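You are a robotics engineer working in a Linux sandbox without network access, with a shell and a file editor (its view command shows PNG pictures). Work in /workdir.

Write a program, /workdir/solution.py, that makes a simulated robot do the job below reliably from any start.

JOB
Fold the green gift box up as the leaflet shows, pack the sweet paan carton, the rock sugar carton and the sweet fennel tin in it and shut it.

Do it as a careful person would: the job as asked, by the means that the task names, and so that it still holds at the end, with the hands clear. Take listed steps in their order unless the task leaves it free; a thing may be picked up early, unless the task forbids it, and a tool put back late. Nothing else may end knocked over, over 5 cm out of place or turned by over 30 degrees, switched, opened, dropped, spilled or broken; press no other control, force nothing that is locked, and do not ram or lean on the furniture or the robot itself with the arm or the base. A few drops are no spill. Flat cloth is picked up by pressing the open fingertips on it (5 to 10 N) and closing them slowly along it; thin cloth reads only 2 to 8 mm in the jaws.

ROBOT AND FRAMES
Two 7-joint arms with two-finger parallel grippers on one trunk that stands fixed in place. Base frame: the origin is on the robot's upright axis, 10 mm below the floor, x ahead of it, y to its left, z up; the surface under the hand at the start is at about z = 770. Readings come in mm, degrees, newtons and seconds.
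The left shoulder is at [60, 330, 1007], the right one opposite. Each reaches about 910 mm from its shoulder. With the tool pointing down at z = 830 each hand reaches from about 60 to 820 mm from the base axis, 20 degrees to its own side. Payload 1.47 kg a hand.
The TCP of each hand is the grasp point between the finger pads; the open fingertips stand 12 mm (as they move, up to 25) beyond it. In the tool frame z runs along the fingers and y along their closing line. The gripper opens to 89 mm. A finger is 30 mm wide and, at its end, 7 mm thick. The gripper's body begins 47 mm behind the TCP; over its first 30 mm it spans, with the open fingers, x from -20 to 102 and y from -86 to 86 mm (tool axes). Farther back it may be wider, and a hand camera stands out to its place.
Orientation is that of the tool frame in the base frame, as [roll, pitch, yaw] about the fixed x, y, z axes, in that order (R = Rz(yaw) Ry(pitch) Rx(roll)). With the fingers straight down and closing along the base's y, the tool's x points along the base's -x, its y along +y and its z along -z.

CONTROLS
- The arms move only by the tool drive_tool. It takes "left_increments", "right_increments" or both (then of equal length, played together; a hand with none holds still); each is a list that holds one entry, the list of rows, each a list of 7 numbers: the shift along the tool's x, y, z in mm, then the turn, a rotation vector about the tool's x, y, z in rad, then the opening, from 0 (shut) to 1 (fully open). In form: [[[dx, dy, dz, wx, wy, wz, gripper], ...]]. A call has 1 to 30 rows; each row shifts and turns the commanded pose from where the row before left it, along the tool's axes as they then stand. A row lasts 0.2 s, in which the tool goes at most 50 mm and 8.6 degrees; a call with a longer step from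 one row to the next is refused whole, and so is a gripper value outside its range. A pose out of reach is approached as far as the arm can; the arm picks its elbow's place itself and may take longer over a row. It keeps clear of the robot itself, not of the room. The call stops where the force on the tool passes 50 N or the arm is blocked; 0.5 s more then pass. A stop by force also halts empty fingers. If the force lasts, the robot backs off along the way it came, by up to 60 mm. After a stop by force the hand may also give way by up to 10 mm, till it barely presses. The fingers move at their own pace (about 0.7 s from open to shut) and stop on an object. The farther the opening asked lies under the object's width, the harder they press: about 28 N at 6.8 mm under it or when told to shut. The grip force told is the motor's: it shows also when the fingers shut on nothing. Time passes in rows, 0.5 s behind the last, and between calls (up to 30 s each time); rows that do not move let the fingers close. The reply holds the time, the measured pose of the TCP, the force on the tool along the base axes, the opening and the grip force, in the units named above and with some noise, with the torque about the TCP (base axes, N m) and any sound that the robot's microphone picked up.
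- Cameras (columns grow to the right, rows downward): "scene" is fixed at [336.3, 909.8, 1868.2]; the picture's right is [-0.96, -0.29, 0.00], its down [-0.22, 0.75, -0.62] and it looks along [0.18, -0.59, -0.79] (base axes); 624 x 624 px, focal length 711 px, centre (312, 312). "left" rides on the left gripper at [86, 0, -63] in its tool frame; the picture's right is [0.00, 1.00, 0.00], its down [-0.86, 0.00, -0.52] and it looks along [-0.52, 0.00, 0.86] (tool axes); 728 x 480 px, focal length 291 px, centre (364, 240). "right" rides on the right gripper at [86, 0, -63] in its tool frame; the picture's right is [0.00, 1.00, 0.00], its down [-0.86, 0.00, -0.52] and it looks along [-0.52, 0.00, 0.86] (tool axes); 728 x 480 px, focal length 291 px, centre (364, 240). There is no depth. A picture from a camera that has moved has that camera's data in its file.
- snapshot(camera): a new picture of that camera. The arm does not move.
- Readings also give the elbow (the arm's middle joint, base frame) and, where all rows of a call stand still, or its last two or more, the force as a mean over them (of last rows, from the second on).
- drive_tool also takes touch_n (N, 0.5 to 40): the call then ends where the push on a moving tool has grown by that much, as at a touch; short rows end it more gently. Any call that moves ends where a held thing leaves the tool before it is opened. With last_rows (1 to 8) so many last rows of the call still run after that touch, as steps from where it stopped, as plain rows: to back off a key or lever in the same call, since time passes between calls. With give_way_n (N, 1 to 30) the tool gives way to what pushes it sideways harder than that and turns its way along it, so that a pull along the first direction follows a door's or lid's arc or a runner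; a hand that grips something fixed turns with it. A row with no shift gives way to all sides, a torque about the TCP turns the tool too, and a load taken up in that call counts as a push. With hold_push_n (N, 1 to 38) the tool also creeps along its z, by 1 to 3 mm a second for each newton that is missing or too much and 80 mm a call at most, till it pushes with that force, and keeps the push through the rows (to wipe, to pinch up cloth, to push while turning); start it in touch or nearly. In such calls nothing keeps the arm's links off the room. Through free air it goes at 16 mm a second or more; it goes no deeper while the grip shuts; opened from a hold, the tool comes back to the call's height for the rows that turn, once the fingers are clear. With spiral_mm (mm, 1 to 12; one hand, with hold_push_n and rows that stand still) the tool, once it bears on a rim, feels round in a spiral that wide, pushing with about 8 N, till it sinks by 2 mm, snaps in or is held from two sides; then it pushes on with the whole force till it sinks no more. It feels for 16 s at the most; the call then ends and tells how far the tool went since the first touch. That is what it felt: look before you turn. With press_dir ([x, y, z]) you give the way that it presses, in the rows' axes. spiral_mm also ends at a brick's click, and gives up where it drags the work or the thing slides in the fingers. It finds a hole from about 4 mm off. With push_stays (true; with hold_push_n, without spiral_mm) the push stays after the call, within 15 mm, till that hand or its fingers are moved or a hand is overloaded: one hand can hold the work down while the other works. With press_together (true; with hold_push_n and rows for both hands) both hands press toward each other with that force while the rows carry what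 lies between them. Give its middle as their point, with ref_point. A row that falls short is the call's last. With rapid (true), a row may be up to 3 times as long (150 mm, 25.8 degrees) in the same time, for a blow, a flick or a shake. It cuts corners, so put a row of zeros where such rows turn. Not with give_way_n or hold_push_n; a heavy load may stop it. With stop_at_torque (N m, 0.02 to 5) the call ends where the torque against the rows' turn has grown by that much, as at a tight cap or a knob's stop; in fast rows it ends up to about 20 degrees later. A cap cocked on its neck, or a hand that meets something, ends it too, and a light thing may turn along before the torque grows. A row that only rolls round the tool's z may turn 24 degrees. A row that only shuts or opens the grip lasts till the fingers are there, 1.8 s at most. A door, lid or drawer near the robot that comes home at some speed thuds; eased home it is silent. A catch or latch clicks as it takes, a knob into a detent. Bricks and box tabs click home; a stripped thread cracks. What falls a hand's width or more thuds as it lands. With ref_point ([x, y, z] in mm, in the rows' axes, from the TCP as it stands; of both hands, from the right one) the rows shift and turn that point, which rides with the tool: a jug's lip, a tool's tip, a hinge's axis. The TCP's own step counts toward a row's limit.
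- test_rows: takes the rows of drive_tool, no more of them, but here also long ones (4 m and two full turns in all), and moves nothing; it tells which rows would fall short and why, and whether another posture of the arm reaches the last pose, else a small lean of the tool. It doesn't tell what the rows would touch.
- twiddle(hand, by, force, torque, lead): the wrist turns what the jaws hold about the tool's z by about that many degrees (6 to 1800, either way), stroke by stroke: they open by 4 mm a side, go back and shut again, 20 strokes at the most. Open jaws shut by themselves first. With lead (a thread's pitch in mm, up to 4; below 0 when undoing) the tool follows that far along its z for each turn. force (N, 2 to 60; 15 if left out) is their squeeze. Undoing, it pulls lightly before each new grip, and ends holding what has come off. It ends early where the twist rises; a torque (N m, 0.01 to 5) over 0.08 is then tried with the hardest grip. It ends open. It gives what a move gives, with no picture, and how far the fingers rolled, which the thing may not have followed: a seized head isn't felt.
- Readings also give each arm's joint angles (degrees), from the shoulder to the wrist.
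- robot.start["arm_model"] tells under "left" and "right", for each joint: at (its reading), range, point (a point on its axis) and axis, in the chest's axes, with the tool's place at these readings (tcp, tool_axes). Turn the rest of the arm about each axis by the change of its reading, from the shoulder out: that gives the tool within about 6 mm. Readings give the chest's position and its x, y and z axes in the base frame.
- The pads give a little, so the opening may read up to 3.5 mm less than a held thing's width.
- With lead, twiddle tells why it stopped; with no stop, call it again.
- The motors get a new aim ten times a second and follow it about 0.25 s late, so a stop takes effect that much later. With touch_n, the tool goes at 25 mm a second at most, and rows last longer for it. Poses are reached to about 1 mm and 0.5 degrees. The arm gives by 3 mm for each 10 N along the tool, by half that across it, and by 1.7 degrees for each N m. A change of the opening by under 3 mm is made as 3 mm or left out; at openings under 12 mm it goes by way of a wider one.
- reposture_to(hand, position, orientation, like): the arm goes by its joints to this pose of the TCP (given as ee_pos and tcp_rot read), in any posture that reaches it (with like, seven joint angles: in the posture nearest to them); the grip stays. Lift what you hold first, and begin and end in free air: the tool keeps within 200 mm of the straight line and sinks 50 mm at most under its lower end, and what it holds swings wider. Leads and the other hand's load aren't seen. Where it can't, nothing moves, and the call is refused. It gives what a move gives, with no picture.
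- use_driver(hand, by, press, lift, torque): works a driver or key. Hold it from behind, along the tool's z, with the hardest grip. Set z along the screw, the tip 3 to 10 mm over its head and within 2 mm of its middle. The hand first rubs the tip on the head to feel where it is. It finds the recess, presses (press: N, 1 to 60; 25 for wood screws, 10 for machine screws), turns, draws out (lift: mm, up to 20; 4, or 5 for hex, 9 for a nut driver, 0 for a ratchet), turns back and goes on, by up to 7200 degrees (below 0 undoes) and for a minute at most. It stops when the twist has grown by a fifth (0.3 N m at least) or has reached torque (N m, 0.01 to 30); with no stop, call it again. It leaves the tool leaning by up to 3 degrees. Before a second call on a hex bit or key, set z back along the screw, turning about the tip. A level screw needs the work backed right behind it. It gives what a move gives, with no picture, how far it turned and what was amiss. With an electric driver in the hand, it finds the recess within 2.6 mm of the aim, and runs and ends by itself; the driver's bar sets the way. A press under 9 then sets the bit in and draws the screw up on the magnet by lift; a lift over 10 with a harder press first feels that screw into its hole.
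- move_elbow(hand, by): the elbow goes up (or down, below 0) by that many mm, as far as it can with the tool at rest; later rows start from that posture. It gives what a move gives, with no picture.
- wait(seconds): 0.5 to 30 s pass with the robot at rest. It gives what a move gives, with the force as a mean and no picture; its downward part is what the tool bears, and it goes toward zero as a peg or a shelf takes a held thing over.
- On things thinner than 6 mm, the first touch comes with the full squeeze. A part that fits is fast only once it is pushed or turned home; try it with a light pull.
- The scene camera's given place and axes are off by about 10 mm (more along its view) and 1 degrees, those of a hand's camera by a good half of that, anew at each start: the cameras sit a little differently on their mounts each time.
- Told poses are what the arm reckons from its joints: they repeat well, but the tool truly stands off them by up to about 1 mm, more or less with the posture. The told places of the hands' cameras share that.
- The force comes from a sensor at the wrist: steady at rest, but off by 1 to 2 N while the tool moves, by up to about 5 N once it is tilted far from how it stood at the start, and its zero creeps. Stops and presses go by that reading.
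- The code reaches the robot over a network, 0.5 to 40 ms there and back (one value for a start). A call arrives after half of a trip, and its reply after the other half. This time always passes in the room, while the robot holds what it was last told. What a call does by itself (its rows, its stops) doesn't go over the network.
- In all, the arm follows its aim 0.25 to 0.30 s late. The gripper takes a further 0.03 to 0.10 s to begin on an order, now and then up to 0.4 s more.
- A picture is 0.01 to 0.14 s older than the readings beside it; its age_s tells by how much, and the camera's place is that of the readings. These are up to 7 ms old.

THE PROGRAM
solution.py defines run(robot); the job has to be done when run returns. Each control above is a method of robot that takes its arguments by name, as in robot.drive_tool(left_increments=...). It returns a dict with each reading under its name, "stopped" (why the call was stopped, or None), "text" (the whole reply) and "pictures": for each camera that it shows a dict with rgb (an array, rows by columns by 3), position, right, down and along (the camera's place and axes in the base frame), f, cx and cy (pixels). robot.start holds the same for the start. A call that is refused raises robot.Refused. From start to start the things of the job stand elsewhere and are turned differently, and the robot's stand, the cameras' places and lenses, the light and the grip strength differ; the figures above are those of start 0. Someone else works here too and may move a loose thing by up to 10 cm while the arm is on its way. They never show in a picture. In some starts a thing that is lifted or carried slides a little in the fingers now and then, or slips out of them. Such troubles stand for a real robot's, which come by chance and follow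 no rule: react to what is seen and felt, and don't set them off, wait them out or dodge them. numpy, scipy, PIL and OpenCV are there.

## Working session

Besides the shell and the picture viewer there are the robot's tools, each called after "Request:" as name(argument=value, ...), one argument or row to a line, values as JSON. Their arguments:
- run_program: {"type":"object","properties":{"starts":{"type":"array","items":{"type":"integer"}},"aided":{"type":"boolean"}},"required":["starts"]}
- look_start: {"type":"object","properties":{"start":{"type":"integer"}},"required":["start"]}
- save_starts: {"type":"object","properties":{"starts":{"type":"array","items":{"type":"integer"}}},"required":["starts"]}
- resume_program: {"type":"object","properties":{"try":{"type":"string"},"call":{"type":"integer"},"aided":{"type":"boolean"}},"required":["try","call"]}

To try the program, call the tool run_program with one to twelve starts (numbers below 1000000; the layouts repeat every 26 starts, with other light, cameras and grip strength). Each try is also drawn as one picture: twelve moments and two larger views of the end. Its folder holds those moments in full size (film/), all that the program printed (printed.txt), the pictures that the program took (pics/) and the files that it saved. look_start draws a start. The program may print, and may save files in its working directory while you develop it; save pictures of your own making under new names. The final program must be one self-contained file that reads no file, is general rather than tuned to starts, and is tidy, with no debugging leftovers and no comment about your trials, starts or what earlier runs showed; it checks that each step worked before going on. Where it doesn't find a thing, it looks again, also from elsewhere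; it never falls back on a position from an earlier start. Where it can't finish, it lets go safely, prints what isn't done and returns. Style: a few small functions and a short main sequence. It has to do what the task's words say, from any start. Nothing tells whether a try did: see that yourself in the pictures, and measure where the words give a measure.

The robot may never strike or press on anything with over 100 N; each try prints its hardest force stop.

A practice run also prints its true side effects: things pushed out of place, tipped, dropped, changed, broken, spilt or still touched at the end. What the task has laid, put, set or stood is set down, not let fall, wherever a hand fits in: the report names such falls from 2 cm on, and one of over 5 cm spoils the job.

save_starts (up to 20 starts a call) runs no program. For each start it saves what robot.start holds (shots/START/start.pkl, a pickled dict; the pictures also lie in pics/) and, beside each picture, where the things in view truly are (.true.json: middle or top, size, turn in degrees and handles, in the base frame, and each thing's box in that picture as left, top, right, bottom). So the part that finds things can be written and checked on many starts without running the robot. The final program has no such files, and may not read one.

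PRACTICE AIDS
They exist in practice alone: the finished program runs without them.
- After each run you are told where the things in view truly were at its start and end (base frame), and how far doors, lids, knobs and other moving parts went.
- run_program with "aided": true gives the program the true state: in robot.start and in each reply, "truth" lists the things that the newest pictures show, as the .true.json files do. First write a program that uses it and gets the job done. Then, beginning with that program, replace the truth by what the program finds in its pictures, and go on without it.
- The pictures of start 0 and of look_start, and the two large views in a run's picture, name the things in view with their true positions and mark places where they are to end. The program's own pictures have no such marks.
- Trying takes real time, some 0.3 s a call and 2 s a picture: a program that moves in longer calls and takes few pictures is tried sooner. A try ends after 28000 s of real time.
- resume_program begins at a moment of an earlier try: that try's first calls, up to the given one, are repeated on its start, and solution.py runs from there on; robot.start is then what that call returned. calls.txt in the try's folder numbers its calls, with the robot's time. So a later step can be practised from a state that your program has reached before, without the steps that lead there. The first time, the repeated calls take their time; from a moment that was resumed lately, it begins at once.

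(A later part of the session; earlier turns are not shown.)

```bash
cd /workdir && cat dev/job.py
```

```text
# ---------------------------------------------------------------- folding


class Crease:
    """A level crease, the way its flap points, and poses of a hand that works across it."""

    def __init__(self, middle, azimuth, camera=15, tilt=0):
        self.middle, self.azimuth, self.out = middle + 15 * abs(sin(tilt)) * UP, azimuth, toward(azimuth)
        self.camera = camera + wrap(azimuth + 90 - camera, 180)
        self.tilted = turn(toward(self.camera + 90), tilt)

    def jaws(self, out, up, lean, opening=0):
        """The fingertips so far out from the crease and above it, the wrist leaning outward."""
        axes = self.tilted @ tool(self.camera, lean, self.azimuth)
        return tips_at(self.middle + out * self.out + up * UP, axes, opening)

    def pusher(self, out, up, lean):
        """Shut fingers with their leading edge at this place."""
        return self.jaws(out + THICK * cos(lean), up - THICK * sin(lean), lean)

    def under(self, angle, length, lean, depth=0):
        """The pusher, this deep behind the edge of a flap that stands at this angle."""
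        slope = max(angle, 90 - lean)
        return self.pusher(length * cos(angle) + 1.5 * sin(angle) - depth * cos(slope),
                           length * sin(angle) - 1.5 * cos(angle) - depth * sin(slope) + 1.5, lean)

    def sweep(self, first, last, length):
        """The pusher's way with a flap. It goes deeper only when the edge has left the finger, where it would stick."""
        return [self.under(angle, length, 28, np.interp(angle, (80, 125), (7, 10)))
                for angle in np.linspace(first, last, int(abs(last - first) / 9) + 2)]


def pin(hand, point, axes, against=0, force=26):
    """Holds the card down on the table with shut fingers."""
    over = tips_at(point + (15 * abs(axes[2, 0]) + THICK * abs(axes[2, 1]) + 3) * UP, axes)
    hand.go(over.moved(90 * UP), over.moved(12 * UP), over.moved(6 * UP), over.moved(2 * UP))
    if not (hand.press(-8 * UP) and hand.press(6 * against - force * UP)):
        raise Trouble("the card can't be held down")
    log('pin', hand)  #D


def meet_edge(hand, crease, length):
    """Slides a fingertip along the table till it pushes on the cut edge of a flat flap."""
    hand.go(crease.pusher(length + 6, 80, -3), crease.pusher(length + 6, 7, -3))
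    hand.sync()
    hand.go(crease.pusher(length + 6, 0.5, -3), stride=4)
    hand.press(-5 * UP)
    level = hand.tips[2]
    for step in (11, 3, 3, 3, 3):
        hand.shift(-step * crease.out, stride=2.5)
        if hand.tips[2] > level + 1.5:
            break
        if hand.force @ crease.out > 10:
            crease.middle = crease.middle + hand.pose.place - crease.pusher(length, 0, -3).place
            return True
    log('no edge', hand)  #D
    hand.ease_off(20)
    return False


def pry_up(hand, crease, length):
    """Bends a flat flap up by friction on its edge, so that a finger fits under it."""
    if not meet_edge(hand, crease, length):
        return False
    log('edge', hand)  #D
    path = []
    for angle in np.linspace(0, 42, 13):
        along = crease.out * cos(angle) + UP * sin(angle)
        across = UP * cos(angle) - crease.out * sin(angle)
        lead = hand.give(-14 * along + 3.5 * min(1, angle / 12) * across)
        path.append(crease.under(angle, length, 0.4 * angle - 3).moved(lead))
    hand.go(*path)
    log('pried', hand)  #D
    held = np.linalg.norm(hand.force) > 4
    hand.go(crease.under(38, length + 3, 15), crease.under(22, length + 5, 20),
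            crease.pusher(length + 4, 6, 25), stride=8)
    return held


def lift(hand, crease, length, angle):
    """Gets a finger under a flat flap and pushes it up to this angle."""
    if not any(pry_up(hand, crease, length) for _ in range(3)):
        raise Trouble("a flap doesn't come up")
    for _ in range(3):
        if hand.go(crease.pusher(length - 5, 6, 25), *crease.sweep(22, angle, length), stride=7):
            return
        hand.mate.press(-26 * UP)
        hand.go(crease.pusher(length + 6, 55, 25), crease.pusher(length + 6, 6, 25), stride=10)
    raise Trouble("a flap jams")


def fold_over(hand, crease, length, angle, dwell):
    """Folds a flat flap over to this angle and lets it spring back."""
    lift(hand, crease, length, angle)
    hand.wait(dwell)
    log('over', hand)  #D
    hand.go(*crease.sweep(angle, angle - 58, length)[::2],
            crease.pusher(length, 45, 28), crease.pusher(45, 80, 20))


def fold_ear(hand, crease, end):
    """Sweeps the ear at one end (+1 or -1) of a raised side inward and pinches it against the side."""
    along = end * toward(crease.azimuth + 90)

    def pose(beyond, inside, opening=0, height=15):
        jaws = crease.jaws(height * sin(7) - inside, height + inside * sin(7), 7, opening)
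        return jaws.moved((68.2 + beyond) * along)

    hand.go(pose(50, -35, 0, 90), pose(50, -35), pose(50, -15), pose(38, 10), pose(18, 24), stride=20)
    hand.go(pose(22, 24), *[pose(22, 2, 50)] * 4, stride=5)
    hand.go(pose(0, 2, 50), pose(-25, 8, 38), pose(-25, 4, 12), stride=10)
    hand.wait(1)
    log('ear', hand)  #D
    hand.go(*[pose(-25, 8, 38)] * 3, pose(22, 8, 38), pose(22, 8, 38, 90), stride=20)


# ---------------------------------------------------------------- moving the box


def drag(bench, spot):
    """Drags the flat blank under the fingertips."""
    box, left = bench.box, bench.left
    for _ in range(3):
        by = vec(spot.x, spot.y, box.state["z"]) - box.centre
        if np.linalg.norm(by) < 18:
            return
        bench.stand_by(bench.right, aside=260 + max(0, -by[1]))
        pin(left, box.point(0, 30), tool(15), force=12)
        left.go(*[left.aim.moved(1.1 * (centre - box.centre)) for centre, _ in bench.way(spot, 0)], stride=6)
        left.ease_off()
        box.state.update(x=spot.x, y=spot.y)
        bench.check("the flat box is lost")


def nudge_round(bench, by):
    """Turns a blank that lies crosswise by pushing on the edge of its left end."""
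    box, left = bench.box, bench.left
    end = np.sign(cos(box.yaw))
    edge, along = (117, 200) if end > 0 else (129, -88)
    sign, pivot = end * np.sign(by), box.point(0, 53 - 135 * end)
    start = Crease(box.point(sign * edge, along), box.yaw + 90 - 90 * sign, -by).pusher(8, 0.5, -3)
    left.go(start.moved(80 * UP), start.moved(7 * UP))
    left.go(start, stride=4)
    left.press(-3 * UP)
    place, axes, _ = left.aim.moved(-8 * sign * toward(box.yaw))
    turns = [turn(UP, angle) for angle in np.linspace(0, by, 12)]
    left.go(*[Pose(pivot + spin @ (place - pivot), spin @ axes, 0) for spin in turns], stride=8)
    log('nudged', left)  #D
    left.ease_off()
    x, y, _ = pivot + turn(UP, by) @ (box.centre - pivot)
    box.state.update(x=x, y=y, yaw=box.yaw + by)
    bench.check("the flat box is lost")


def lead(bench, spot, by, hold):
    """Leads the held box to a spot, turning it by so much; tells whether it got there."""
    box, left = bench.box, bench.left
    arrived = left.go(*[hold(centre, yaw) for centre, yaw in bench.way(spot, by)], stride=15, swing=4.5)
    log('led', left); print(left.read('joint angles'))  #D
    yaw = box.yaw + wrap(azimuth_of(left.aim.axes[:, 0]) - azimuth_of(hold(box.centre, box.yaw).axes[:, 0]))
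    x, y, _ = box.centre + left.aim.place - hold(box.centre, yaw).place
    box.state.update(x=x, y=y, yaw=yaw)
    return arrived


def slide(bench, spot, side, lean=5):
    """Slides the box to a spot by a raised side (at 0 or 180 degrees in its frame)."""
    box, left = bench.box, bench.left

    def hold(centre, yaw, opening=0, up=22):
        crease = Crease(centre + 81.5 * toward(yaw + side), yaw + side, camera + yaw - box.yaw)
        return crease.jaws(up * sin(lean), 1.5 + up, lean, opening)

    for _ in range(5):
        by = wrap(spot.yaw - box.yaw)
        if abs(by) < 5 and np.linalg.norm(box.centre[:2] - spot[1:3]) < 15:
            return
        by = by / 2 if abs(by) > 110 else by
        camera = wrap(box.yaw + 90 + by / 2, 180) - by / 2
        bench.stand_by(bench.right, vec(480, min(spot.y, box.centre[1]), box.centre[2]), 360)
        left.go(hold(box.centre, box.yaw, 40, 95), hold(box.centre, box.yaw, 40))
        if left.jaws_to(0) > 0.8:
            lead(bench, spot, by, hold)
        left.jaws_to(40)
        left.shift(70 * UP)
        bench.check("the box is lost")
    raise Trouble("the box can't be slid into place")


def on_front_wall(centre, yaw, tipped=0, opening=0, up=22):
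    """The hold on the double front wall, with the box tipped about its back crease."""
    tipping = turn(toward(yaw), -tipped)
    tips = centre + 71.5 * toward(yaw + 90) + 1.5 * UP + tipping @ (139.7 * toward(yaw - 90) + up * UP)
    return tips_at(tips, tipping @ tool(yaw, 15, yaw), opening)


def grip_front_wall(bench):
    box, left = bench.box, bench.left
    bench.stand_by(bench.right, vec(480, 100, box.centre[2]), 320)
    left.go(*[on_front_wall(box.centre, box.yaw, box.tipped, 45, up) for up in (120, 85, 22)])
    if not 6 < left.jaws_to(0) < 14:
        raise Trouble("the front wall can't be gripped")


def release_front_wall(left, rise):
    left.jaws_to(40)
    clear = left.aim.moved(-55 * left.aim.axes[:, 2])
    left.go(clear, clear.moved(rise * UP))


def tip(box, left, angle):
    """Tips the held box about its back crease."""
    now = np.degrees(np.arcsin(min(1, abs(left.aim.axes[2, 1]))))
    left.go(*[on_front_wall(box.centre, box.yaw, a) for a in np.linspace(now, angle, int(abs(angle - now) / 5) + 2)])
    log('tipped', left); print(left.read('joint angles'))  #D


def carry(bench, spot, tipped):
    """Takes the tipped box to a spot by its front wall; the lid slides on the table."""
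    grip_front_wall(bench)
    if not lead(bench, spot, wrap(spot.yaw - bench.box.yaw), lambda centre, yaw: on_front_wall(centre, yaw, tipped)):
        raise Trouble("the box doesn't get to its place")


# ---------------------------------------------------------------- the leaflet's steps

LID_ROOM = [(83, 25, 295), (126, 135, 250)]


def side_to_the_left(yaw):
    return 0 if sin(yaw) > 0 else 180


def side_needs(side, worker, pin_wrist):
    sign = cos(side)
    work = [(sign * x, y) for x, y in ((262, 0), (150, 118), (150, -118), (90, 86), (90, -86))]
    hold = [(sign * pin_wrist[0], sign * pin_wrist[1])]
    borne = [(sign * 140, 0), (-sign * 45, 0), (0, 60)]
    return Needs(*((work, hold) if worker == "left" else (hold, work)), borne, [(140, -175, 285)])


def fold_side(bench, side):
    """Folds the side at 0 or 180 degrees in the box's frame up, and its two ears in."""
    box, name, other = bench.box, *(("left", "right") if side else ("right", "left"))
    azimuth = wrap(box.yaw + side)
    worker = bench.left if azimuth > 0 else bench.right
    holder, out = worker.mate, toward(azimuth)
    back, lean = (25, 11) if box.state[f"{other}_side"] > 45 else (45, 30)
    folds = {f"{name}_side": 81, f"{name}_back_ear": 92, f"{name}_front_ear": 92}
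    for again in range(3):
        crease = Crease(box.point(81.5 * cos(side), 0), box.yaw + side, 0)
        pin(holder, box.centre - back * out, tool(crease.camera, lean, holder.side * (145 - abs(azimuth) / 2)), out)
        if not again:
            fold_over(worker, crease, 49, 158, 4)
        fold_ear(worker, crease, 1)
        fold_ear(worker, crease, -1)
        bench.stand_by(worker)
        holder.ease_off()
        if bench.look(**folds):
            return
    raise Trouble(f"the {name} side or its ears don't stay folded")


def turn_lengthwise(bench):
    """The arms get in each other's way over a blank that lies crosswise."""
    box = bench.box
    for _ in range(3):
        azimuth = wrap(box.yaw - 75, 180) + 75
        if 22 < azimuth < 135:
            return
        needs = Needs([(135, 53), (-135, 53)], [(0, 53 - 250 * cos(box.yaw))], [(175, 53), (-175, 53)],
                      [(130, -185, 300)])
        drag(bench, bench.best_spot(needs, [box.yaw]))
        nudge_round(bench, (45 if azimuth < 75 else 115) - azimuth)
    raise Trouble("the flat box can't be turned")


def fold_first_side(bench):
    yaw = bench.box.yaw
    side = side_to_the_left(yaw)
    pin_wrist = 135 * toward(-145 - wrap(yaw + side) / 2) - vec(45, 0, 0)
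    drag(bench, bench.best_spot(side_needs(side, "left", pin_wrist), [yaw]))
    fold_side(bench, side)


def fold_second_side(bench):
    side = 180 - side_to_the_left(bench.box.yaw)
    spot = min(bench.best_spot(side_needs(side, "right", (-77, 0)), [a - side for a in (-90, -75, -60)]),
               bench.best_spot(side_needs(side, "left", (-75, 15)), [a - side for a in (90, 105, 120)]))
    slide(bench, spot, 180 - side)
    fold_side(bench, side)


def on_inner_wall(front, inner, radius=35):
    """A point on the inner wall's face, from the front crease, at these angles of the two walls."""
    top, end = front + min(inner / 4, 20), front + inner
    return (49.1 * cos(front) + 6.7 * cos(top) + radius * cos(end) + 1.5 * sin(end),
            49.1 * sin(front) + 6.7 * sin(top) + radius * sin(end) - 1.5 * cos(end) + 1.5)


def raise_front_wall(bench):
    """Lifts the inner wall and draws the front wall up by it."""
    box, left = bench.box, bench.left
    pin(bench.right, box.point(0, 22), tool(box.yaw - 90, 25, box.yaw + 155), toward(box.yaw - 90))
    lift(left, Crease(box.point(9, -121.5), box.yaw - 90, 90), 52.5, 55)
    log('lifted', left)  #D
    crease = Crease(box.point(12, -71.5), box.yaw - 90, 90, 15)
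    left.go(*[crease.pusher(*on_inner_wall(0, a), 25) for a in (65, 75, 85)], stride=7)
    log('L', left)  #D
    left.go(*[crease.pusher(*on_inner_wall(a, 85), 25 - 0.29 * a) for a in np.linspace(8, 87, 10)], stride=8)
    log('up', left)  #D


def roll_inner_wall(box, left):
    """Rolls the inner wall down over the ears, between the jaws."""
    crease = Crease(box.point(20, -71.5), box.yaw - 90, 90, 15)

    def astride(inner, outer, height):
        return crease.jaws((inner + outer) / 2, height, 0, outer - inner)

    left.go(astride(-26, 16, 64), astride(-31, 16, 54), astride(-31, 12, 46), astride(-29, 10, 38),
            astride(-25, 8, 29), stride=3)
    log('rolled', left, left.mate)  #D
    left.go(*[astride(-22, 8, 13)] * 4, stride=2)
    log('deep', left)  #D
    for _ in range(3):
        left.go(*[astride(-15, 2, 13)] * 3)
        left.go(*[astride(-5, -5, 13)] * 4)
        log('shut', left)  #D
        if 6 < left.pose.opening < 12:
            return
    raise Trouble("the inner wall doesn't fold down")


def press_tabs_home(box, left, right):
    """The right hand presses on the wall's top while the left jaws guide the inner wall."""
    right.ease_off(70)
    axes, top, push = tool(box.yaw - 90, 30, box.yaw + 168), box.point(-50, -66), toward(box.yaw + 90) / 7 - UP
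    right.go(tips_at(box.point(-50, 20, 80), axes), tips_at(top + 75 * UP, axes), tips_at(top + 59 * UP, axes))
    heard = left.clicks + right.clicks
    for _ in range(4):
        left.jaws_to(13)
        left.jaws_to(9.3)
        for force in (8, 18, 28, 35):
            right.press(force * push)
        right.wait(1)
        log('pressed', left, right)  #D
        if left.clicks + right.clicks >= heard + 2:
            break
        left.jaws_to(0)
        right.ease_off(10)
    right.ease_off(70)
    left.jaws_to(30)
    left.shift(70 * UP)


def seat_inner_wall(bench):
    """Presses straight down on the double wall, so that its top lies level and its tabs sit deep."""
    box, left = bench.box, bench.left
    bench.stand_by(bench.right, aside=280)
    pin(left, box.point(0, -68, 51), tool(50 + wrap(box.yaw + 40, 180)), force=42)
    left.wait(3)
    log('seated', left)  #D
    left.ease_off(160)
    bench.check("the front wall isn't locked", front=89, top=87, inner=92, left_side=90, right_side=90)


def fold_front(bench):
    needs = Needs([(9, -298), (82, -245), (90, -60)], [(-183, -38), (-104, 70)], [(0, 62)],
                  [(90, -175, 295), (115, 135, 250)])
    slide(bench, bench.best_spot(needs, [85, 95, 105, 115, 125, 135]), side_to_the_left(bench.box.yaw))
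    raise_front_wall(bench)
    roll_inner_wall(bench.box, bench.left)
    press_tabs_home(bench.box, *bench.hands)
    seat_inner_wall(bench)


def fold_back(bench):
    """Folds the back wall by tipping the box onto it, side-on to the arm; the lid stays flat on the table."""
    box, left = bench.box, bench.left
    needs = Needs([(70, 355), (82, 0)], [(0, -150)], [(-80, 120), (0, 200), (-65, -55)], [(85, -75, 72), *LID_ROOM])
    slide(bench, bench.best_spot(needs, [15]), 0, lean=0)
    grip_front_wall(bench)
    tip(box, left, 90)
    left.wait(6)
    tip(box, left, 45)
    release_front_wall(left, 60)
    bench.check("the back wall doesn't fold", back=41, lies_on="back")


def turn_lid_outward(bench):
    needs = Needs([(248, 200), (0, 425), (70, 175)], [(-136, 145), (-248, 200), (-103, 200)],
                  [(125, 200), (-125, 215), (-15, 300)], LID_ROOM)
    carry(bench, bench.best_spot(needs, [45, 55, 65, 75]), 45)
    release_front_wall(bench.left, 60)
    bench.check("the box is lost")


def fold_right_wing_and_flap(bench):
    """The flap is only creased: its spring is what keeps the lid shut."""
    box, left, right = bench.box, bench.left, bench.right
    pin(right, box.point(-25, 175), tool(box.yaw - 90, 25, box.yaw - 165), toward(box.yaw + 45))
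    fold_over(left, Crease(box.point(77, 200), box.yaw), 40, 164, 2)
    fold_over(left, Crease(box.point(0, 253.7), box.yaw + 90), 40, 95, 1)
    bench.stand_by(left, box.point(0, 187))
    right.ease_off()
    bench.check("the right wing or the flap doesn't fold", flap=48, right_wing=90)


def fold_left_wing(bench):
    box, left, right = bench.box, bench.left, bench.right
    pin(left, box.point(25, 185), tool(box.yaw - 90, 12, box.yaw), toward(box.yaw + 180))
    fold_over(right, Crease(box.point(-77, 200), box.yaw + 180), 40, 166, 2)
    bench.stand_by(right, box.point(0, 187))
    left.ease_off(130)
    bench.check("the left wing doesn't fold", left_wing=90)


def set_upright(bench):
    """Sets the box back on its base, its front toward the sweets."""
    needs = Needs([(0, 390), (70, -68)], [(0, -190), (0, -75), (30, 15)], [(-65, 55), (-65, -55)], [(85, -85, 72)])
    carry(bench, bench.best_spot(needs, [0, 10, 20]), 38)
    tip(bench.box, bench.left, 0)
    release_front_wall(bench.left, 150)
    bench.check("the box doesn't stand on its base", lies_on="base")


# ---------------------------------------------------------------- packing and shutting


def find_sweets(bench, missing):
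    """Looks for sweets on the board, then around it and on the way to the box, from several sides."""
    board, level = bench.board.centre, bench.box.state["z"]
    between = (board + bench.box.centre) / 2

    def seen(sweet):
        sweet.state["z"] = level + 8
        match = sweet.search(views, np.linalg.norm(PLAN - about[:2], axis=2) < radius)
        sweet.state["z"] = level + 8 * bench.board.holds(sweet, 100, 80)
        share = sweet.fit(views, {"x": 15, "y": 15, "yaw": 8})
        print(f'match {match:.2f}', camera, end=' '); report(sweet, views, share)  #D
        return match + share > 1.4

    for about, camera, radius in ((board, 15, 150), (between, 15, 200), (board, 70, 240), (between, 70, 260),
                                  (board, -40, 260), (between, -40, 260)):
        if missing:
            bench.right.hover(about - 20 * toward(camera), camera, 0, 175)
            views = [View(bench.right)]
            missing = [sweet for sweet in missing if not seen(sweet)]
    if missing:
        raise Trouble(f"the {missing[0].name} isn't to be seen")


def match_near(bench, sweet, place):
    """Places a sweet where the last pictures of the box show it, near this place; gives the match."""
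    zone = np.linalg.norm(PLAN - place[:2], axis=2) < 100
    sweet.state["z"] = place[2]
    return sweet.search([max(bench.views, key=lambda view: sweet.search([view], zone))], zone)


def is_inside(bench, sweet):
    print(f'inside {match_near(bench, sweet, bench.box.point(0, 0, 3)):.2f}', (sweet.centre - bench.box.point(*sweet.slot))[:2], end=' ')  #D
    return match_near(bench, sweet, bench.box.point(0, 0, 3)) > 0.55 and bench.box.holds(sweet, 70, 60)


def clear_front_wall(bench, sweet):
    """If a sweet has fallen onto the front wall, pushes it off to the side where its middle is."""
    box, places, covered = bench.box, np.arange(-80, 81), []
    for view in bench.views:
        top = np.array([box.point(x, 2 * view.hand.side - 68, 52) for x in places])
        covered += list(places[sample(sweet.mask(view), view.project(top)) > 0.5])
    print('covered', len(covered))  #D
    if len(covered) > 20:
        match_near(bench, sweet, box.point(0, -68, 30))
        inward = 1 if box.holds(sweet, 100, 68) else -1
        bench.stand_by(bench.left, aside=300)
        bench.right.go(*[tips_at(box.point(np.median(covered), inward * y - 68, z), tool(box.yaw))
                         for y, z in ((-58, 130), (-58, 56), (25, 56), (25, 130))], stride=12)
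        bench.check("the box is lost")


def best_grasp(bench, sweet):
    """The room that the open fingers have at a sweet (4 mm will do), and the camera's azimuth for it."""
    others = np.vstack([bench.box.along(mirrored((81 + more, -68 - more), (81 + more, 68 + more))) for more in (-6, 9)]
                       + [other.along(other.outline) for other in bench.sweets if other is not sweet])

    def room(camera):
        x, y, _ = abs((others - sweet.centre) @ turn(UP, camera)).T
        return np.maximum(x - 15, y - sweet.width / 2 - 17).min(initial=4)

    camera = max((60, 30, 90, 0, 120, -30), key=room) if sweet.round else 40 + wrap(sweet.yaw - 40, 180)
    return room(camera), camera


def pick_up(hand, sweet, camera):
    """Grips a sweet lightly, if it still lies where it was seen; tells whether it is held."""
    grasp = tips_at(sweet.centre + 5 * UP, tool(camera), sweet.width)._replace(opening=sweet.width + 18)
    hand.go(grasp.moved(110 * UP), grasp.moved(32 * UP), grasp.moved(30 * UP))
    views = [View(hand)]; print('low', end=' '); report(sweet, views, sweet.fit(views, {"x": 2, "y": 2}))  #D
    if sweet.fit([View(hand)], {"x": 2, "y": 2}) > 0.45 and hand.go(grasp, stride=3, touch_n=5):
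        hand.jaws_to(sweet.width + 6)
        hand.jaws_to(sweet.width - 3)
        log('grip %.1f' % hand.read('grip_force'), hand)  #D
    return hand.shift(58 * UP, stride=20) and hand.grips


def put_in(hand, box, slot):
    """Sets a held sweet down in its slot, or back where it came from if it catches on a wall."""
    for down in (tips_at(box.point(*slot, 3 + 5), tool(box.yaw + 90), hand.aim.opening), hand.aim.moved(-58 * UP)):
        if hand.go(down.moved(63 * UP), stride=25) and hand.go(down.moved(10 * UP), stride=4, touch_n=5):
            hand.go(down, stride=2, touch_n=5)
        log('set %.1f' % hand.read('grip_force'), hand)  #D
        if not hand.grips or hand.pose.place[2] < down.place[2] + 26:
            break
        hand.shift(15 * UP)
    hand.jaws_to(down.opening + 9)


def pack(bench):
    """Packs the sweets in their order, unless one is in the way of another or has fallen beside its slot."""
    box, tried = bench.box, []
    while len(tried) < 12:
        outside = [sweet for sweet in bench.sweets if not is_inside(bench, sweet)]
        find_sweets(bench, outside)
        astray = [sweet for sweet in bench.sweets if sweet not in outside and best_grasp(bench, sweet)[0] > 0
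                  and np.linalg.norm(sweet.centre - box.point(*sweet.slot)) > 14 and tried.count(sweet) < 3]
        if not astray + outside:
            return
        sweet = max(astray + outside, key=lambda sweet: best_grasp(bench, sweet)[0])
        tried.append(sweet)
        hand = min(bench.right, bench.left, key=lambda hand: max(695, hand.span(sweet.centre, box.point(*sweet.slot))))
        bench.stand_by(hand.mate, sweet.centre if hand is bench.left else box.centre, 300)
        if pick_up(hand, sweet, best_grasp(bench, sweet)[1]):
            put_in(hand, box, sweet.slot)
        hand.shift(80 * UP, stride=20)
        bench.check("the box is lost")
        clear_front_wall(bench, sweet)
    raise Trouble("the sweets can't be put in")


def on_lid(box, back, lid, radius):
    """The pusher on the lid's outer face, at these angles of back wall and lid."""
    slope = back + lid
    return Crease(box.point(0, 71.5), box.yaw + 90).pusher(
        49.1 * cos(back) + radius * cos(slope) + 1.5 * sin(slope),
        49.1 * sin(back) + radius * sin(slope) - 1.5 * cos(slope) + 1.5, 35)


def in_front(box, y, z, lean):
    return tips_at(box.point(0, y, z), tool(box.yaw - 90, lean, box.yaw - 90))


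def swing_lid_over(box, left, right):
    """The right hand steadies the box, the left one swings back wall and lid up and the wings in."""
    right.go(in_front(box, -125, 110, 25), in_front(box, -100, 62, 25), in_front(box, -73, 58, 25))
    right.go(in_front(box, -73, 53, 25), stride=3)
    right.press(-7 * UP)
    behind = [on_lid(box, back, 0, 135) for back in (27, 38, 46, 54)]
    behind = [pose.moved(15 * pose.axes[:, 2]) for pose in behind]
    left.go(behind[0].moved(110 * UP), *behind, *[on_lid(box, back, 0, 118) for back in (62, 70, 78, 86)],
            *[on_lid(box, 90, lid, 118 - 1.2 * lid) for lid in range(4, 53, 8)], stride=20)
    log('up', left, right)  #D
    right.go(in_front(box, -73, 58, 25), in_front(box, -112, 76, 15), in_front(box, -112, 77, 0))
    left.go(on_lid(box, 90, 60, 55), on_lid(box, 90, 66, 55), stride=8)


def tuck_flap(box, left, right):
    """Bends the flap just far enough to pass behind the front wall, and lowers the lid till it is caught there."""
    def on_flap(slope):
        return in_front(box, -66.6 - 40 * cos(slope), max(54, 91.7 - 40 * sin(slope)), 0)

    right.go(*[on_flap(slope) for slope in range(14, 78, 7)], stride=4)
    for slope in (82, 87, 92, 98):
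        right.go(on_flap(slope), stride=4)
        log('tucked', left, right)  #D
        left.go(on_lid(box, 90, 72, 55), on_lid(box, 90, 80, 55), stride=2)
        log('in', left, right)  #D
        if left.force[2] < 14:
            break
        left.go(on_lid(box, 90, 67, 55), stride=4)
    right.go(in_front(box, -95, 56, 0), in_front(box, -120, 130, 25))


def press_level(box, left):
    """Pushes the lid down till it is level with the walls."""
    for _ in range(10):
        above = left.tips[2] - box.state["z"] - 54.5
        if above < 0.8 or left.force[2] > 25:
            return
        left.shift(-min(0.7 * above, 4) * UP, stride=1.5)


def shut(bench):
    box, left, right = bench.box, bench.left, bench.right
    for _ in range(3):
        swing_lid_over(box, left, right)
        tuck_flap(box, left, right)
        press_level(box, left)
        left.wait(6)
        log('home', left)  #D
        left.ease_off()
        left.wait(3)
        if bench.look(back=90, lid=92, flap=88) and box.state["lid"] > 85:
            return
        if not any(bench.look(back=back, lid=lid, flap=55) for back, lid in ((52, 45), (80, 58), (88, 75))):
            break
    raise Trouble("the lid doesn't stay shut")
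```

```bash
cd /workdir && cat dev/lib.py dev/eye.py
```

```text
"""Folds the gift box, packs the three sweets in it and shuts it."""
from collections import namedtuple

import cv2
import numpy as np
from scipy.ndimage import map_coordinates
from scipy.optimize import least_squares, minimize
from scipy.spatial.transform import Rotation

UP = np.array([0.0, 0.0, 1.0])
FULL = 88.9        # widest opening of the jaws
THICK = 5.7        # a finger's thickness at its end
WRIST = 247.0      # from the TCP back to the wrist
TABLE = 770.0      # the table's rough height, till it is felt


class Trouble(Exception):
    """A step didn't work and can't be put right."""


# ---------------------------------------------------------------- geometry


def vec(*values):
    return np.array(values, float)


def unit(v):
    return np.asarray(v, float) / np.linalg.norm(v)


def sin(degrees):
    return np.sin(np.radians(degrees))


def cos(degrees):
    return np.cos(np.radians(degrees))


def wrap(degrees, period=360):
    return (degrees + period / 2) % period - period / 2


def toward(azimuth):
    return vec(cos(azimuth), sin(azimuth), 0)


def azimuth_of(v):
    return np.degrees(np.arctan2(v[1], v[0]))


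def turn(axis, degrees):
    return Rotation.from_rotvec(np.radians(degrees) * np.asarray(axis, float)).as_matrix()


def tool(camera, lean=0, to=0):
    """Fingers down, the camera at one azimuth, the wrist leaning to another."""
    return turn(toward(to + 90), lean) @ turn(UP, camera) @ np.diag([1.0, -1, -1])


def finger_length(opening):
    """How far the fingertips stand beyond the TCP."""
    return np.sqrt(55 ** 2 - (opening / 2 - 9) ** 2) - 29.9


class Pose(namedtuple("Pose", "place axes opening")):
    def moved(self, shift):
        return self._replace(place=self.place + shift)


def tips_at(point, axes, opening=0):
    """The pose that puts the middle between the fingertips at a point."""
    return Pose(point - axes[:, 2] * finger_length(opening), axes, opening)


def steps(a, b, stride, swing):
    """Poses from a to b, no more than stride (mm) and swing (degrees) apart."""
    spin = Rotation.from_matrix(a.axes.T @ b.axes).as_rotvec(degrees=True)
    count = max(1, int(np.ceil(max(np.linalg.norm(b.place - a.place) / stride, np.linalg.norm(spin) / swing))))
    return [Pose(a.place + (b.place - a.place) * t, a.axes @ turn(spin, t), a.opening + (b.opening - a.opening) * t)
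            for t in np.arange(1, count + 1) / count]


def row(a, b):
    spin = Rotation.from_matrix(a.axes.T @ b.axes).as_rotvec()
    return [float(v) for v in (*a.axes.T @ (b.place - a.place), *spin, np.clip(b.opening / FULL, 0, 1))]


# ---------------------------------------------------------------- the hands


class Hand:
    """One arm: keeps its commanded pose and moves it by position or by force."""

    def __init__(self, robot, name, readings):
        self.robot, self.name, self.readings = robot, name, readings
        self.side = 1 if name == "left" else -1
        self.model = {key: np.array(value, float) for key, value in readings["arm_model"][name].items()}
        self.chest = vec(*readings["chest position"])
        self.shoulder = self.chest + self.model["point"][0]
        self.aim, self.mate, self.clicks = self.pose, None, 0
        self.mount = np.zeros(6)    # how the camera sits off its told place: shift and turn
        self.white = None           # the camera's colour cast

    def read(self, what):
        return np.array(self.readings[f"{self.name}_{what}"], float)

    @property
    def pose(self):
        axes = Rotation.from_euler("xyz", self.read("tcp_rot"), degrees=True).as_matrix()
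        return Pose(self.read("ee_pos"), axes, min(FULL, float(self.read("width"))))

    @property
    def tips(self):
        place, axes, opening = self.pose
        return place + axes[:, 2] * finger_length(opening)

    @property
    def force(self):
        return self.read("ft_force")

    @property
    def grips(self):
        return self.read("grip_force") > 2

    def span(self, *points):
        return max(np.linalg.norm((point - self.shoulder)[:2]) for point in points)

    def kinematics(self, joints):
        """The TCP, the tool's axes and the Jacobian at these joint angles."""
        axes, shift, points, spins = np.eye(3), self.chest, [], []
        for axis, point, change in zip(self.model["axis"], self.model["point"], joints - self.model["at"]):
            points.append(axes @ point + shift)
            spins.append(axes @ axis)
            axes = axes @ turn(unit(axis), change)
            shift = points[-1] - axes @ point
        tcp = axes @ self.model["tcp"] + shift
        return tcp, axes @ self.model["tool_axes"].T, np.hstack([np.cross(spins, tcp - points), spins]).T

    def posture(self, pose):
        """Joint angles that reach a pose with the elbow up."""
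        heading = azimuth_of(pose.place - WRIST * pose.axes[:, 2] - self.shoulder)
        joints = vec(-self.side * heading, 20, 0, 100, 0, 50, self.side * wrap(azimuth_of(pose.axes[:, 0]) - heading))
        for _ in range(25):
            tcp, axes, jacobian = self.kinematics(joints)
            miss = np.r_[(pose.place - tcp) / 300, Rotation.from_matrix(pose.axes @ axes.T).as_rotvec()]
            jacobian[:3] /= 300
            jacobian[:, 2] = 0
            change = np.degrees(jacobian.T @ np.linalg.solve(jacobian @ jacobian.T + 1e-3 * np.eye(6), miss))
            joints += change * 15 / max(15, abs(change).max())
        return joints

    def give(self, force):
        """How far the command has to lead the tool for it to push with this force."""
        levers = self.kinematics(self.read("joint angles"))[2][:3] / 1000
        return levers * vec(2.13, 1.13, 0, 0.76, 0, 2.1, 0) @ levers.T @ force + 0.24 * force

    def sync(self):
        self.aim = self.pose._replace(opening=self.aim.opening)

    def go(self, *poses, stride=35, swing=8, **options):
        """Passes through the poses; tells whether it got to the last."""
        path = [self.aim]
        for pose in poses:
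            path += steps(path[-1], pose, stride, swing)
        for first in range(0, len(path) - 1, 30):
            part = path[first:first + 31]
            rows = [row(a, b) for a, b in zip(part, part[1:])]
            reply = self.robot.drive_tool(**{f"{self.name}_increments": [rows]}, **options)
            self.readings.update(reply)
            self.aim = part[-1]
            self.clicks += reply["text"].count("click")
            remarks(reply)  #D
            if reply["stopped"] or "out of reach" in reply["text"]:
                self.sync()
                if reply["stopped"]:
                    self.mate.sync()
                return False
        return True

    def shift(self, by, **options):
        return self.go(self.aim.moved(by), **options)

    def wait(self, seconds):
        self.go(*[self.aim] * round(5 * seconds - 2))

    def reposture(self, pose):
        self.readings.update(self.robot.reposture_to(
            hand=self.name, position=pose.place.tolist(), like=self.posture(pose).tolist(),
            orientation=Rotation.from_matrix(pose.axes).as_euler("xyz", degrees=True).tolist()))
        self.sync()

    def press(self, force, tries=7):
        """Advances till the tool pushes with about this force; tells whether it does."""
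        goal = self.aim._replace(place=self.pose.place + self.give(force))
        for _ in range(tries):
            self.go(goal, stride=4)
            missing = 1 + self.force @ force / (force @ force)
            if missing < 0.25:
                return True
            goal = self.aim.moved(min(missing, 1) * self.give(force))
            if _ > 1: log('press', self); print(self.read('joint angles'), self.give(force))  #D
        return False

    def ease_off(self, height=80):
        """Takes the push away and rises."""
        slack = self.aim._replace(place=self.pose.place)
        self.go(slack, slack.moved(10 * UP), slack.moved(height * UP))

    def jaws_to(self, opening):
        """Opens or shuts the jaws on the spot; gives the width they come to."""
        self.go(*[self.aim._replace(opening=opening)] * 3)
        return self.pose.opening

    def hover(self, point, camera=15, lean=18, height=210):
        """Goes to where the camera overlooks a point, in the arm's usual posture."""
        pose = tips_at(point + height * UP + (18 - lean) * height / 70 * toward(camera) - 20 * toward(camera),
                       tool(camera, lean, camera + 180))
        span = (pose.place - WRIST * pose.axes[:, 2] - self.shoulder) * [1, 1, 0]
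        pose = pose.moved(unit(span) * np.clip(np.linalg.norm(span), 300, 650) - span)
        if self.aim.axes[:, 0] @ pose.axes[:, 0] > -0.7:
            self.go(pose, pose, pose)
        if abs(self.posture(pose) - self.read("joint angles")).max() > 45:
            print('reposture', self.name, self.read("joint angles"))  #D
            self.reposture(pose)
            self.jaws_to(0)
        if max(np.linalg.norm(self.pose.place - self.aim.place), np.linalg.norm(self.force)) > 3.5: print('DRIFT', self.name, self.pose.place - self.aim.place, self.force)  #D
        self.sync()


# ---------------------------------------------------------------- seeing

CELL = 4.0    # mesh of the plan, a grid of places on the table
PLAN = np.stack(np.meshgrid(np.arange(-200, 1200, CELL), np.arange(-600, 950, CELL)), -1)
Colour = namedtuple("Colour", "hue spread saturation")
GREEN, TAN = Colour(142, 42, 0.18), Colour(28, 32, 0.08)
PINK, BLUE, ORANGE = Colour(338, 26, 0.16), Colour(214, 22, 0.3), Colour(31, 16, 0.42)


def at_height(points, z):
    points = np.asarray(points, float)
    return np.concatenate([points, np.full_like(points[..., :1], z)], -1)


def sample(image, pixels):
    return map_coordinates(image.astype(np.float32), [pixels[..., 1], pixels[..., 0]], order=1)


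def painted(polygons, shape):
    image = np.zeros(shape[:2], np.uint8)
    for polygon in polygons:
        cv2.fillPoly(image, [np.round(polygon).astype(np.int32)], 1)
    return image


def grown(mask, by):
    return cv2.dilate(mask.astype(np.uint8), np.ones((2 * by + 1, 2 * by + 1), np.uint8))


def closed(mask, by):
    return 1 - grown(1 - grown(mask, by), by)


class View:
    """A picture from a hand's camera."""

    def __init__(self, hand, picture=None):
        picture = picture or hand.robot.snapshot(camera=hand.name)["pictures"][hand.name]
        self.hand, self.place = hand, vec(*picture["position"])
        self.axes = np.array([picture[key] for key in ("right", "down", "along")], float).T
        self.focal, self.middle = picture["f"], vec(picture["cx"], picture["cy"]) - 0.5
        rgb = cv2.GaussianBlur(np.asarray(picture["rgb"], np.float32) / 255, (0, 0), 0.8)
        if hand.white is None:
            hand.white = np.median(rgb[rgb.min(2) >= np.percentile(rgb.min(2), 80)], 0)
        self.hsv = cv2.cvtColor(rgb / hand.white, cv2.COLOR_RGB2HSV)
        self.burnt = rgb[..., 0] > 0.97    # overexposed reds drift in hue
        down, right = (np.indices(rgb.shape[:2]) - self.middle[::-1, None, None]) / self.focal
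        beside_jaws = (down < 0.12) | (abs(right) > hand.pose.opening / 200 + down - 0.03)
        self.clear = beside_jaws | (abs(right) < hand.pose.opening / 260) & (down < 0.65)
        keep(self, picture)  #D

    def project(self, points):
        mount = self.hand.mount
        local = ((points - self.place) @ self.axes - mount[:3]) @ turn(mount[3:], 1)
        return self.focal * local[..., :2] / np.maximum(local[..., 2:], 20) + self.middle

    def mask(self, colour):
        hue, saturation, value = self.hsv.transpose(2, 0, 1)
        spread = colour.spread + 16 * self.burnt
        return (abs(wrap(hue - colour.hue)) < spread) & (saturation > colour.saturation) & (value > 0.06)

    def patterned(self):
        shade = np.log(self.hsv[..., 2] + 0.2)
        return cv2.medianBlur((np.hypot(*np.gradient(shade)) > 0.025).astype(np.uint8), 21) > 0

    def plan(self, mask, z):
        """A mask as seen from straight above: 1 where it is set, -1 where not, 0 where unseen."""
        return sample((2.0 * mask - 1) * self.clear, self.project(at_height(PLAN, z)))


class Thing:
    """Something of known shape and colour, placed by matching its outline to pictures."""

    def __init__(self, name, colour):
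        self.name, self.colour = name, colour
        self.state = {"x": 0.0, "y": 0.0, "z": 0.0, "yaw": 0.0}

    @property
    def centre(self):
        return vec(*(self.state[key] for key in "xyz"))

    @property
    def yaw(self):
        return self.state["yaw"]

    def point(self, x, y, z=0):
        return self.centre + turn(UP, self.yaw) @ vec(x, y, z)

    def along(self, outline):
        """Points along an outline in its frame."""
        corners = np.array([self.point(x, y) for x, y in outline])
        return np.linspace(corners, np.roll(corners, 1, 0), 12).reshape(-1, 3)

    def holds(self, other, half_length, half_width):
        return np.all(abs((other.centre - self.centre) @ turn(UP, self.yaw))[:2] < (half_length, half_width))

    def mask(self, view):
        return view.mask(self.colour)

    def search(self, views, zone=True):
        """Takes the best matching place in a zone of the plan; gives the match, 1 at best."""
        self.state.update(x=0, y=0, yaw=0)
        faces = self.faces(self.centre + 1000 * UP)
        plan = np.clip(sum(view.plan(self.mask(view), faces[0][0, 2]) for view in views), -1, 1) * zone
        half = int(max(np.hypot(*face[:, :2].T).max() for face in faces) / CELL) + 5
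        matches = []
        for yaw in range(0, 360, 6):
            shape = painted([(face @ turn(UP, -yaw))[:, :2] / CELL + half for face in faces], (2 * half + 1,) * 2)
            rim = grown(shape, 4) - grown(shape, 1)
            template = (0.6 * shape / shape.sum() - 0.4 * rim / rim.sum()).astype(np.float32)
            _, match, _, (column, line) = cv2.minMaxLoc(cv2.matchTemplate(plan, template, cv2.TM_CCORR))
            matches.append((match, *PLAN[line + half, column + half], yaw))
        match, x, y, yaw = max(matches)
        self.state.update(x=x, y=y, yaw=yaw)
        return match

    def edge_pixels(self, view):
        """Points along all edges of all faces in a picture, and the normals there."""
        faces = self.faces(view.place)
        first = view.project(np.vstack(faces))
        span = view.project(np.vstack([np.roll(face, 1, 0) for face in faces])) - first
        normals = span[:, ::-1] * [1, -1] / (np.hypot(*span.T)[:, None] + 1e-9)
        pixels = first[:, None] + np.linspace(0.1, 0.9, 9)[:, None] * span[:, None]
        return pixels.reshape(-1, 2), normals.repeat(9, 0)

    def silhouette(self, view):
        return painted([view.project(face) for face in self.faces(view.place)], view.clear.shape)

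    def sightings(self, view, reach):
        """Where the picture shows the outline, within so many pixels of where it is expected."""
        pixels, normals = self.edge_pixels(view)
        shape = closed(self.silhouette(view), 2)
        outward = sample(shape, pixels - 3 * normals) - sample(shape, pixels + 3 * normals)
        normals = normals * np.sign(outward)[:, None]
        lines = pixels[:, None] + np.arange(0.5 - reach, reach)[:, None] * normals[:, None]
        inside = sample(self.mask(view), lines)
        expected = (abs(outward) > 0.9) & (sample(view.clear, lines).min(1) > 0.9)
        seen = expected & (inside[:, 0] > 0.5) & (inside[:, -1] < 0.5)
        found = pixels + (inside.sum(1) - reach)[:, None] * normals
        return seen, found[seen], normals[seen], expected.sum()

    def fit(self, views, slack, hands=()):
        """Adjusts the values named in slack, and these hands' camera mounts; gives the share of outline seen."""
        before = np.r_[[self.state[key] for key in slack], [v for hand in hands for v in hand.mount], 0]
        spread = np.r_[list(slack.values()), [5, 5, 5, 0.6, 0.6, 0.6] * len(hands), 0.5]

        def misses(change):
            values = before + change * spread
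            self.state.update(zip(slack, values))
            for hand, mount in zip(hands, values[len(slack):-1].reshape(-1, 6)):
                hand.mount = mount
            gaps = np.concatenate([((self.edge_pixels(view)[0][seen] - found) * normals).sum(1) + values[-1]
                                   for view, (seen, found, normals, _) in zip(views, sighted)])
            return np.r_[0.5 * gaps / (1 + (6 * gaps / reach) ** 2) ** 0.3, change]

        change = np.zeros(len(before))
        for reach in (16, 10, 6, 4):
            sighted = [self.sightings(view, reach) for view in views]
            change = least_squares(misses, change, max_nfev=5).x
            misses(change)
        self.bleed = change[-1] * 0.5; self.rms = np.std(misses(change)) * 2  #D
        return sum(s[0].sum() for s in sighted) / max(20, sum(s[3] for s in sighted))


class Block(Thing):
    """An upright prism: a carton, the tin or the board."""

    def __init__(self, name, colour, outline, height):
        super().__init__(name, colour)
        self.outline, self.height = outline, height

    def faces(self, _eye):
        top = np.array([self.point(x, y, self.height) for x, y in self.outline])
        foot = top - self.height * UP
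        return [top] + [np.array([top[i - 1], top[i], foot[i], foot[i - 1]]) for i in range(len(top))]


class Sweet(Block):
    """It is gripped along its y; slot is its place in the box."""

    def __init__(self, name, colour, outline, slot):
        super().__init__(name, colour, outline, 20.5)
        self.slot, self.width, self.round = slot, 2 * max(y for _, y in outline), len(outline) > 4

    def mask(self, view):
        return closed(cv2.medianBlur(view.mask(self.colour).astype(np.uint8), 3), 3)


class Board(Block):
    def mask(self, view):
        return view.mask(TAN) | view.mask(PINK) | view.mask(BLUE)


def mirrored(*half):
    return [*half, *[(-x, y) for x, y in half[::-1]]]


def panels():
    """The blank: each panel's parent, the way it points, its crease's distance from the middle, its outline."""
    table = {
        "base": (None, 0, 0, mirrored((81.5, -71.5), (81.5, 71.5))),
        "front": ("base", -90, 71.5, mirrored((81.5, -71.5), (81.5, -120.6))),
        "top": ("front", -90, 120.6, mirrored((81.5, -120.6), (81.5, -127.3))),
        "inner": ("top", -90, 127.3, mirrored((78, -127.3), (78, -173.5), (60, -173.5), (60, -176.5),
                                              (28, -176.5), (28, -173.5))),
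        "back": ("base", 90, 71.5, mirrored((81.5, 71.5), (81.5, 120.6))),
        "lid": ("back", 90, 120.6, mirrored((77, 120.6), (77, 253.7))),
        "flap": ("lid", 90, 253.7, mirrored((71.5, 253.7), (61, 294.3))),
    }
    for name, sign in (("right", 1), ("left", -1)):
        side, azimuth = f"{name}_side", 90 - 90 * sign
        for panel, *hinge, outline in (
                (side, "base", azimuth, 81.5, [(81.5, -68.2), (130.5, -68.2), (130.5, 68.2), (81.5, 68.2)]),
                (f"{name}_back_ear", side, 90, 68.2,
                 [(84, 68.2), (129, 68.2), (129, 105), (119, 124), (84, 124)]),
                (f"{name}_front_ear", side, -90, 68.2,
                 [(84, -68.2), (129, -68.2), (129, -108), (119, -127), (84, -127)]),
                (f"{name}_wing", "lid", azimuth, 77, [(77, 127), (102, 141), (117, 172), (117, 231), (77, 248)])):
            table[panel] = (*hinge, [(sign * x, y) for x, y in outline])
    return table


class Box(Thing):
    """The gift box. Its frame: the base's middle on the table, y toward the lid."""

    PANELS = panels()

    def __init__(self):
        super().__init__("gift box", GREEN)
        self.state.update(dict.fromkeys(self.PANELS, 0.0), lies_on="base")

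    @property
    def folds(self):
        return {key: self.state[key] for key in (*self.PANELS, "lies_on")}

    @property
    def tipped(self):
        return self.state["back"] if self.state["lies_on"] == "back" else 0

    def faces(self, eye):
        """The corners of each panel, on the face that is turned to the eye."""
        frames = {}
        for name, (parent, azimuth, distance, _) in self.PANELS.items():
            axes, shift = frames.get(parent, (np.eye(3), np.zeros(3)))
            bend, pivot = turn(toward(azimuth - 90), self.state[name]), distance * toward(azimuth)
            frames[name] = axes @ bend, shift + axes @ (pivot - bend @ pivot)
        flat_axes, flat_shift = frames[self.state["lies_on"]]
        to_world, faces = turn(UP, self.yaw) @ flat_axes.T, []
        for name, (axes, shift) in frames.items():
            face = (at_height(self.PANELS[name][3], 0) @ axes.T + shift - flat_shift) @ to_world.T
            face, normal = face + self.centre + 1.5 * UP, to_world @ axes[:, 2]
            faces.append(face + 1.5 * np.sign((eye - face[0]) @ normal) * normal)
        return faces

    def sticks_out(self, view):
        """The largest piece of card (mm2) that a picture shows outside the expected outline."""
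        shape, card = self.silhouette(view), self.mask(view).astype(np.uint8)
        pieces = cv2.connectedComponents(card)[1]
        outside = np.isin(pieces, pieces[(shape & card) > 0]) & (grown(shape, 5) == 0) & (grown(shape, 30) > 0)
        areas = np.bincount(cv2.connectedComponents((outside & view.clear).astype(np.uint8))[1].ravel())[1:]
        return areas.max(initial=0) * ((self.centre - view.place) @ view.axes[:, 2] / view.focal) ** 2

    def home_in(self, views):
        """Shifts and turns the box till it covers most of the green in the pictures."""
        greens = [(2.0 * self.mask(view) - 1) * view.clear for view in views]

        def mismatch(values):
            self.state.update(zip(("x", "y", "yaw"), values))
            return -sum(green[self.silhouette(view) > 0].sum() for green, view in zip(greens, views))

        corners = vec(*self.centre[:2], self.yaw) + np.vstack([np.zeros(3), np.diag([50, 50, 15])])
        mismatch(minimize(mismatch, corners[0], method="Nelder-Mead",
                          options={"initial_simplex": corners, "maxfev": 90}).x)

    def locate(self, views):
        """Finds the box, folded as expected; tells whether the pictures agree with that."""
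        expected, folds = dict(self.state), self.folds
        slack = {name: 4 for name in self.PANELS if self.state[name] > 10 or name in ("back", "lid")}
        for moved in (False, True):
            if moved:
                self.home_in(views)
            share = self.fit(views, {"x": 20, "y": 20, "yaw": 8, **slack})
            report(self, views, share, slack)  #D
            if share > (0.5 if moved else 0.65) and max(map(self.sticks_out, views)) < 400:
                return True
            self.state.update(folds if share > 0.65 else expected)
        return False


def near_edge(views, z):
    """Where the patterned cloth ends toward the robot: the line's normal and distance."""
    zone = (PLAN[..., 0] < 650) & (abs(PLAN[..., 1] - 200) < 400)
    cloth = sum(view.plan(view.patterned() | view.mask(GREEN), z) for view in views)[zone]
    lines = [(toward(azimuth), distance) for azimuth in range(-20, 21, 2) for distance in range(150, 560, 5)]
    return max(lines, key=lambda line: cloth[PLAN[zone] @ line[0][:2] > line[1]].sum())
```

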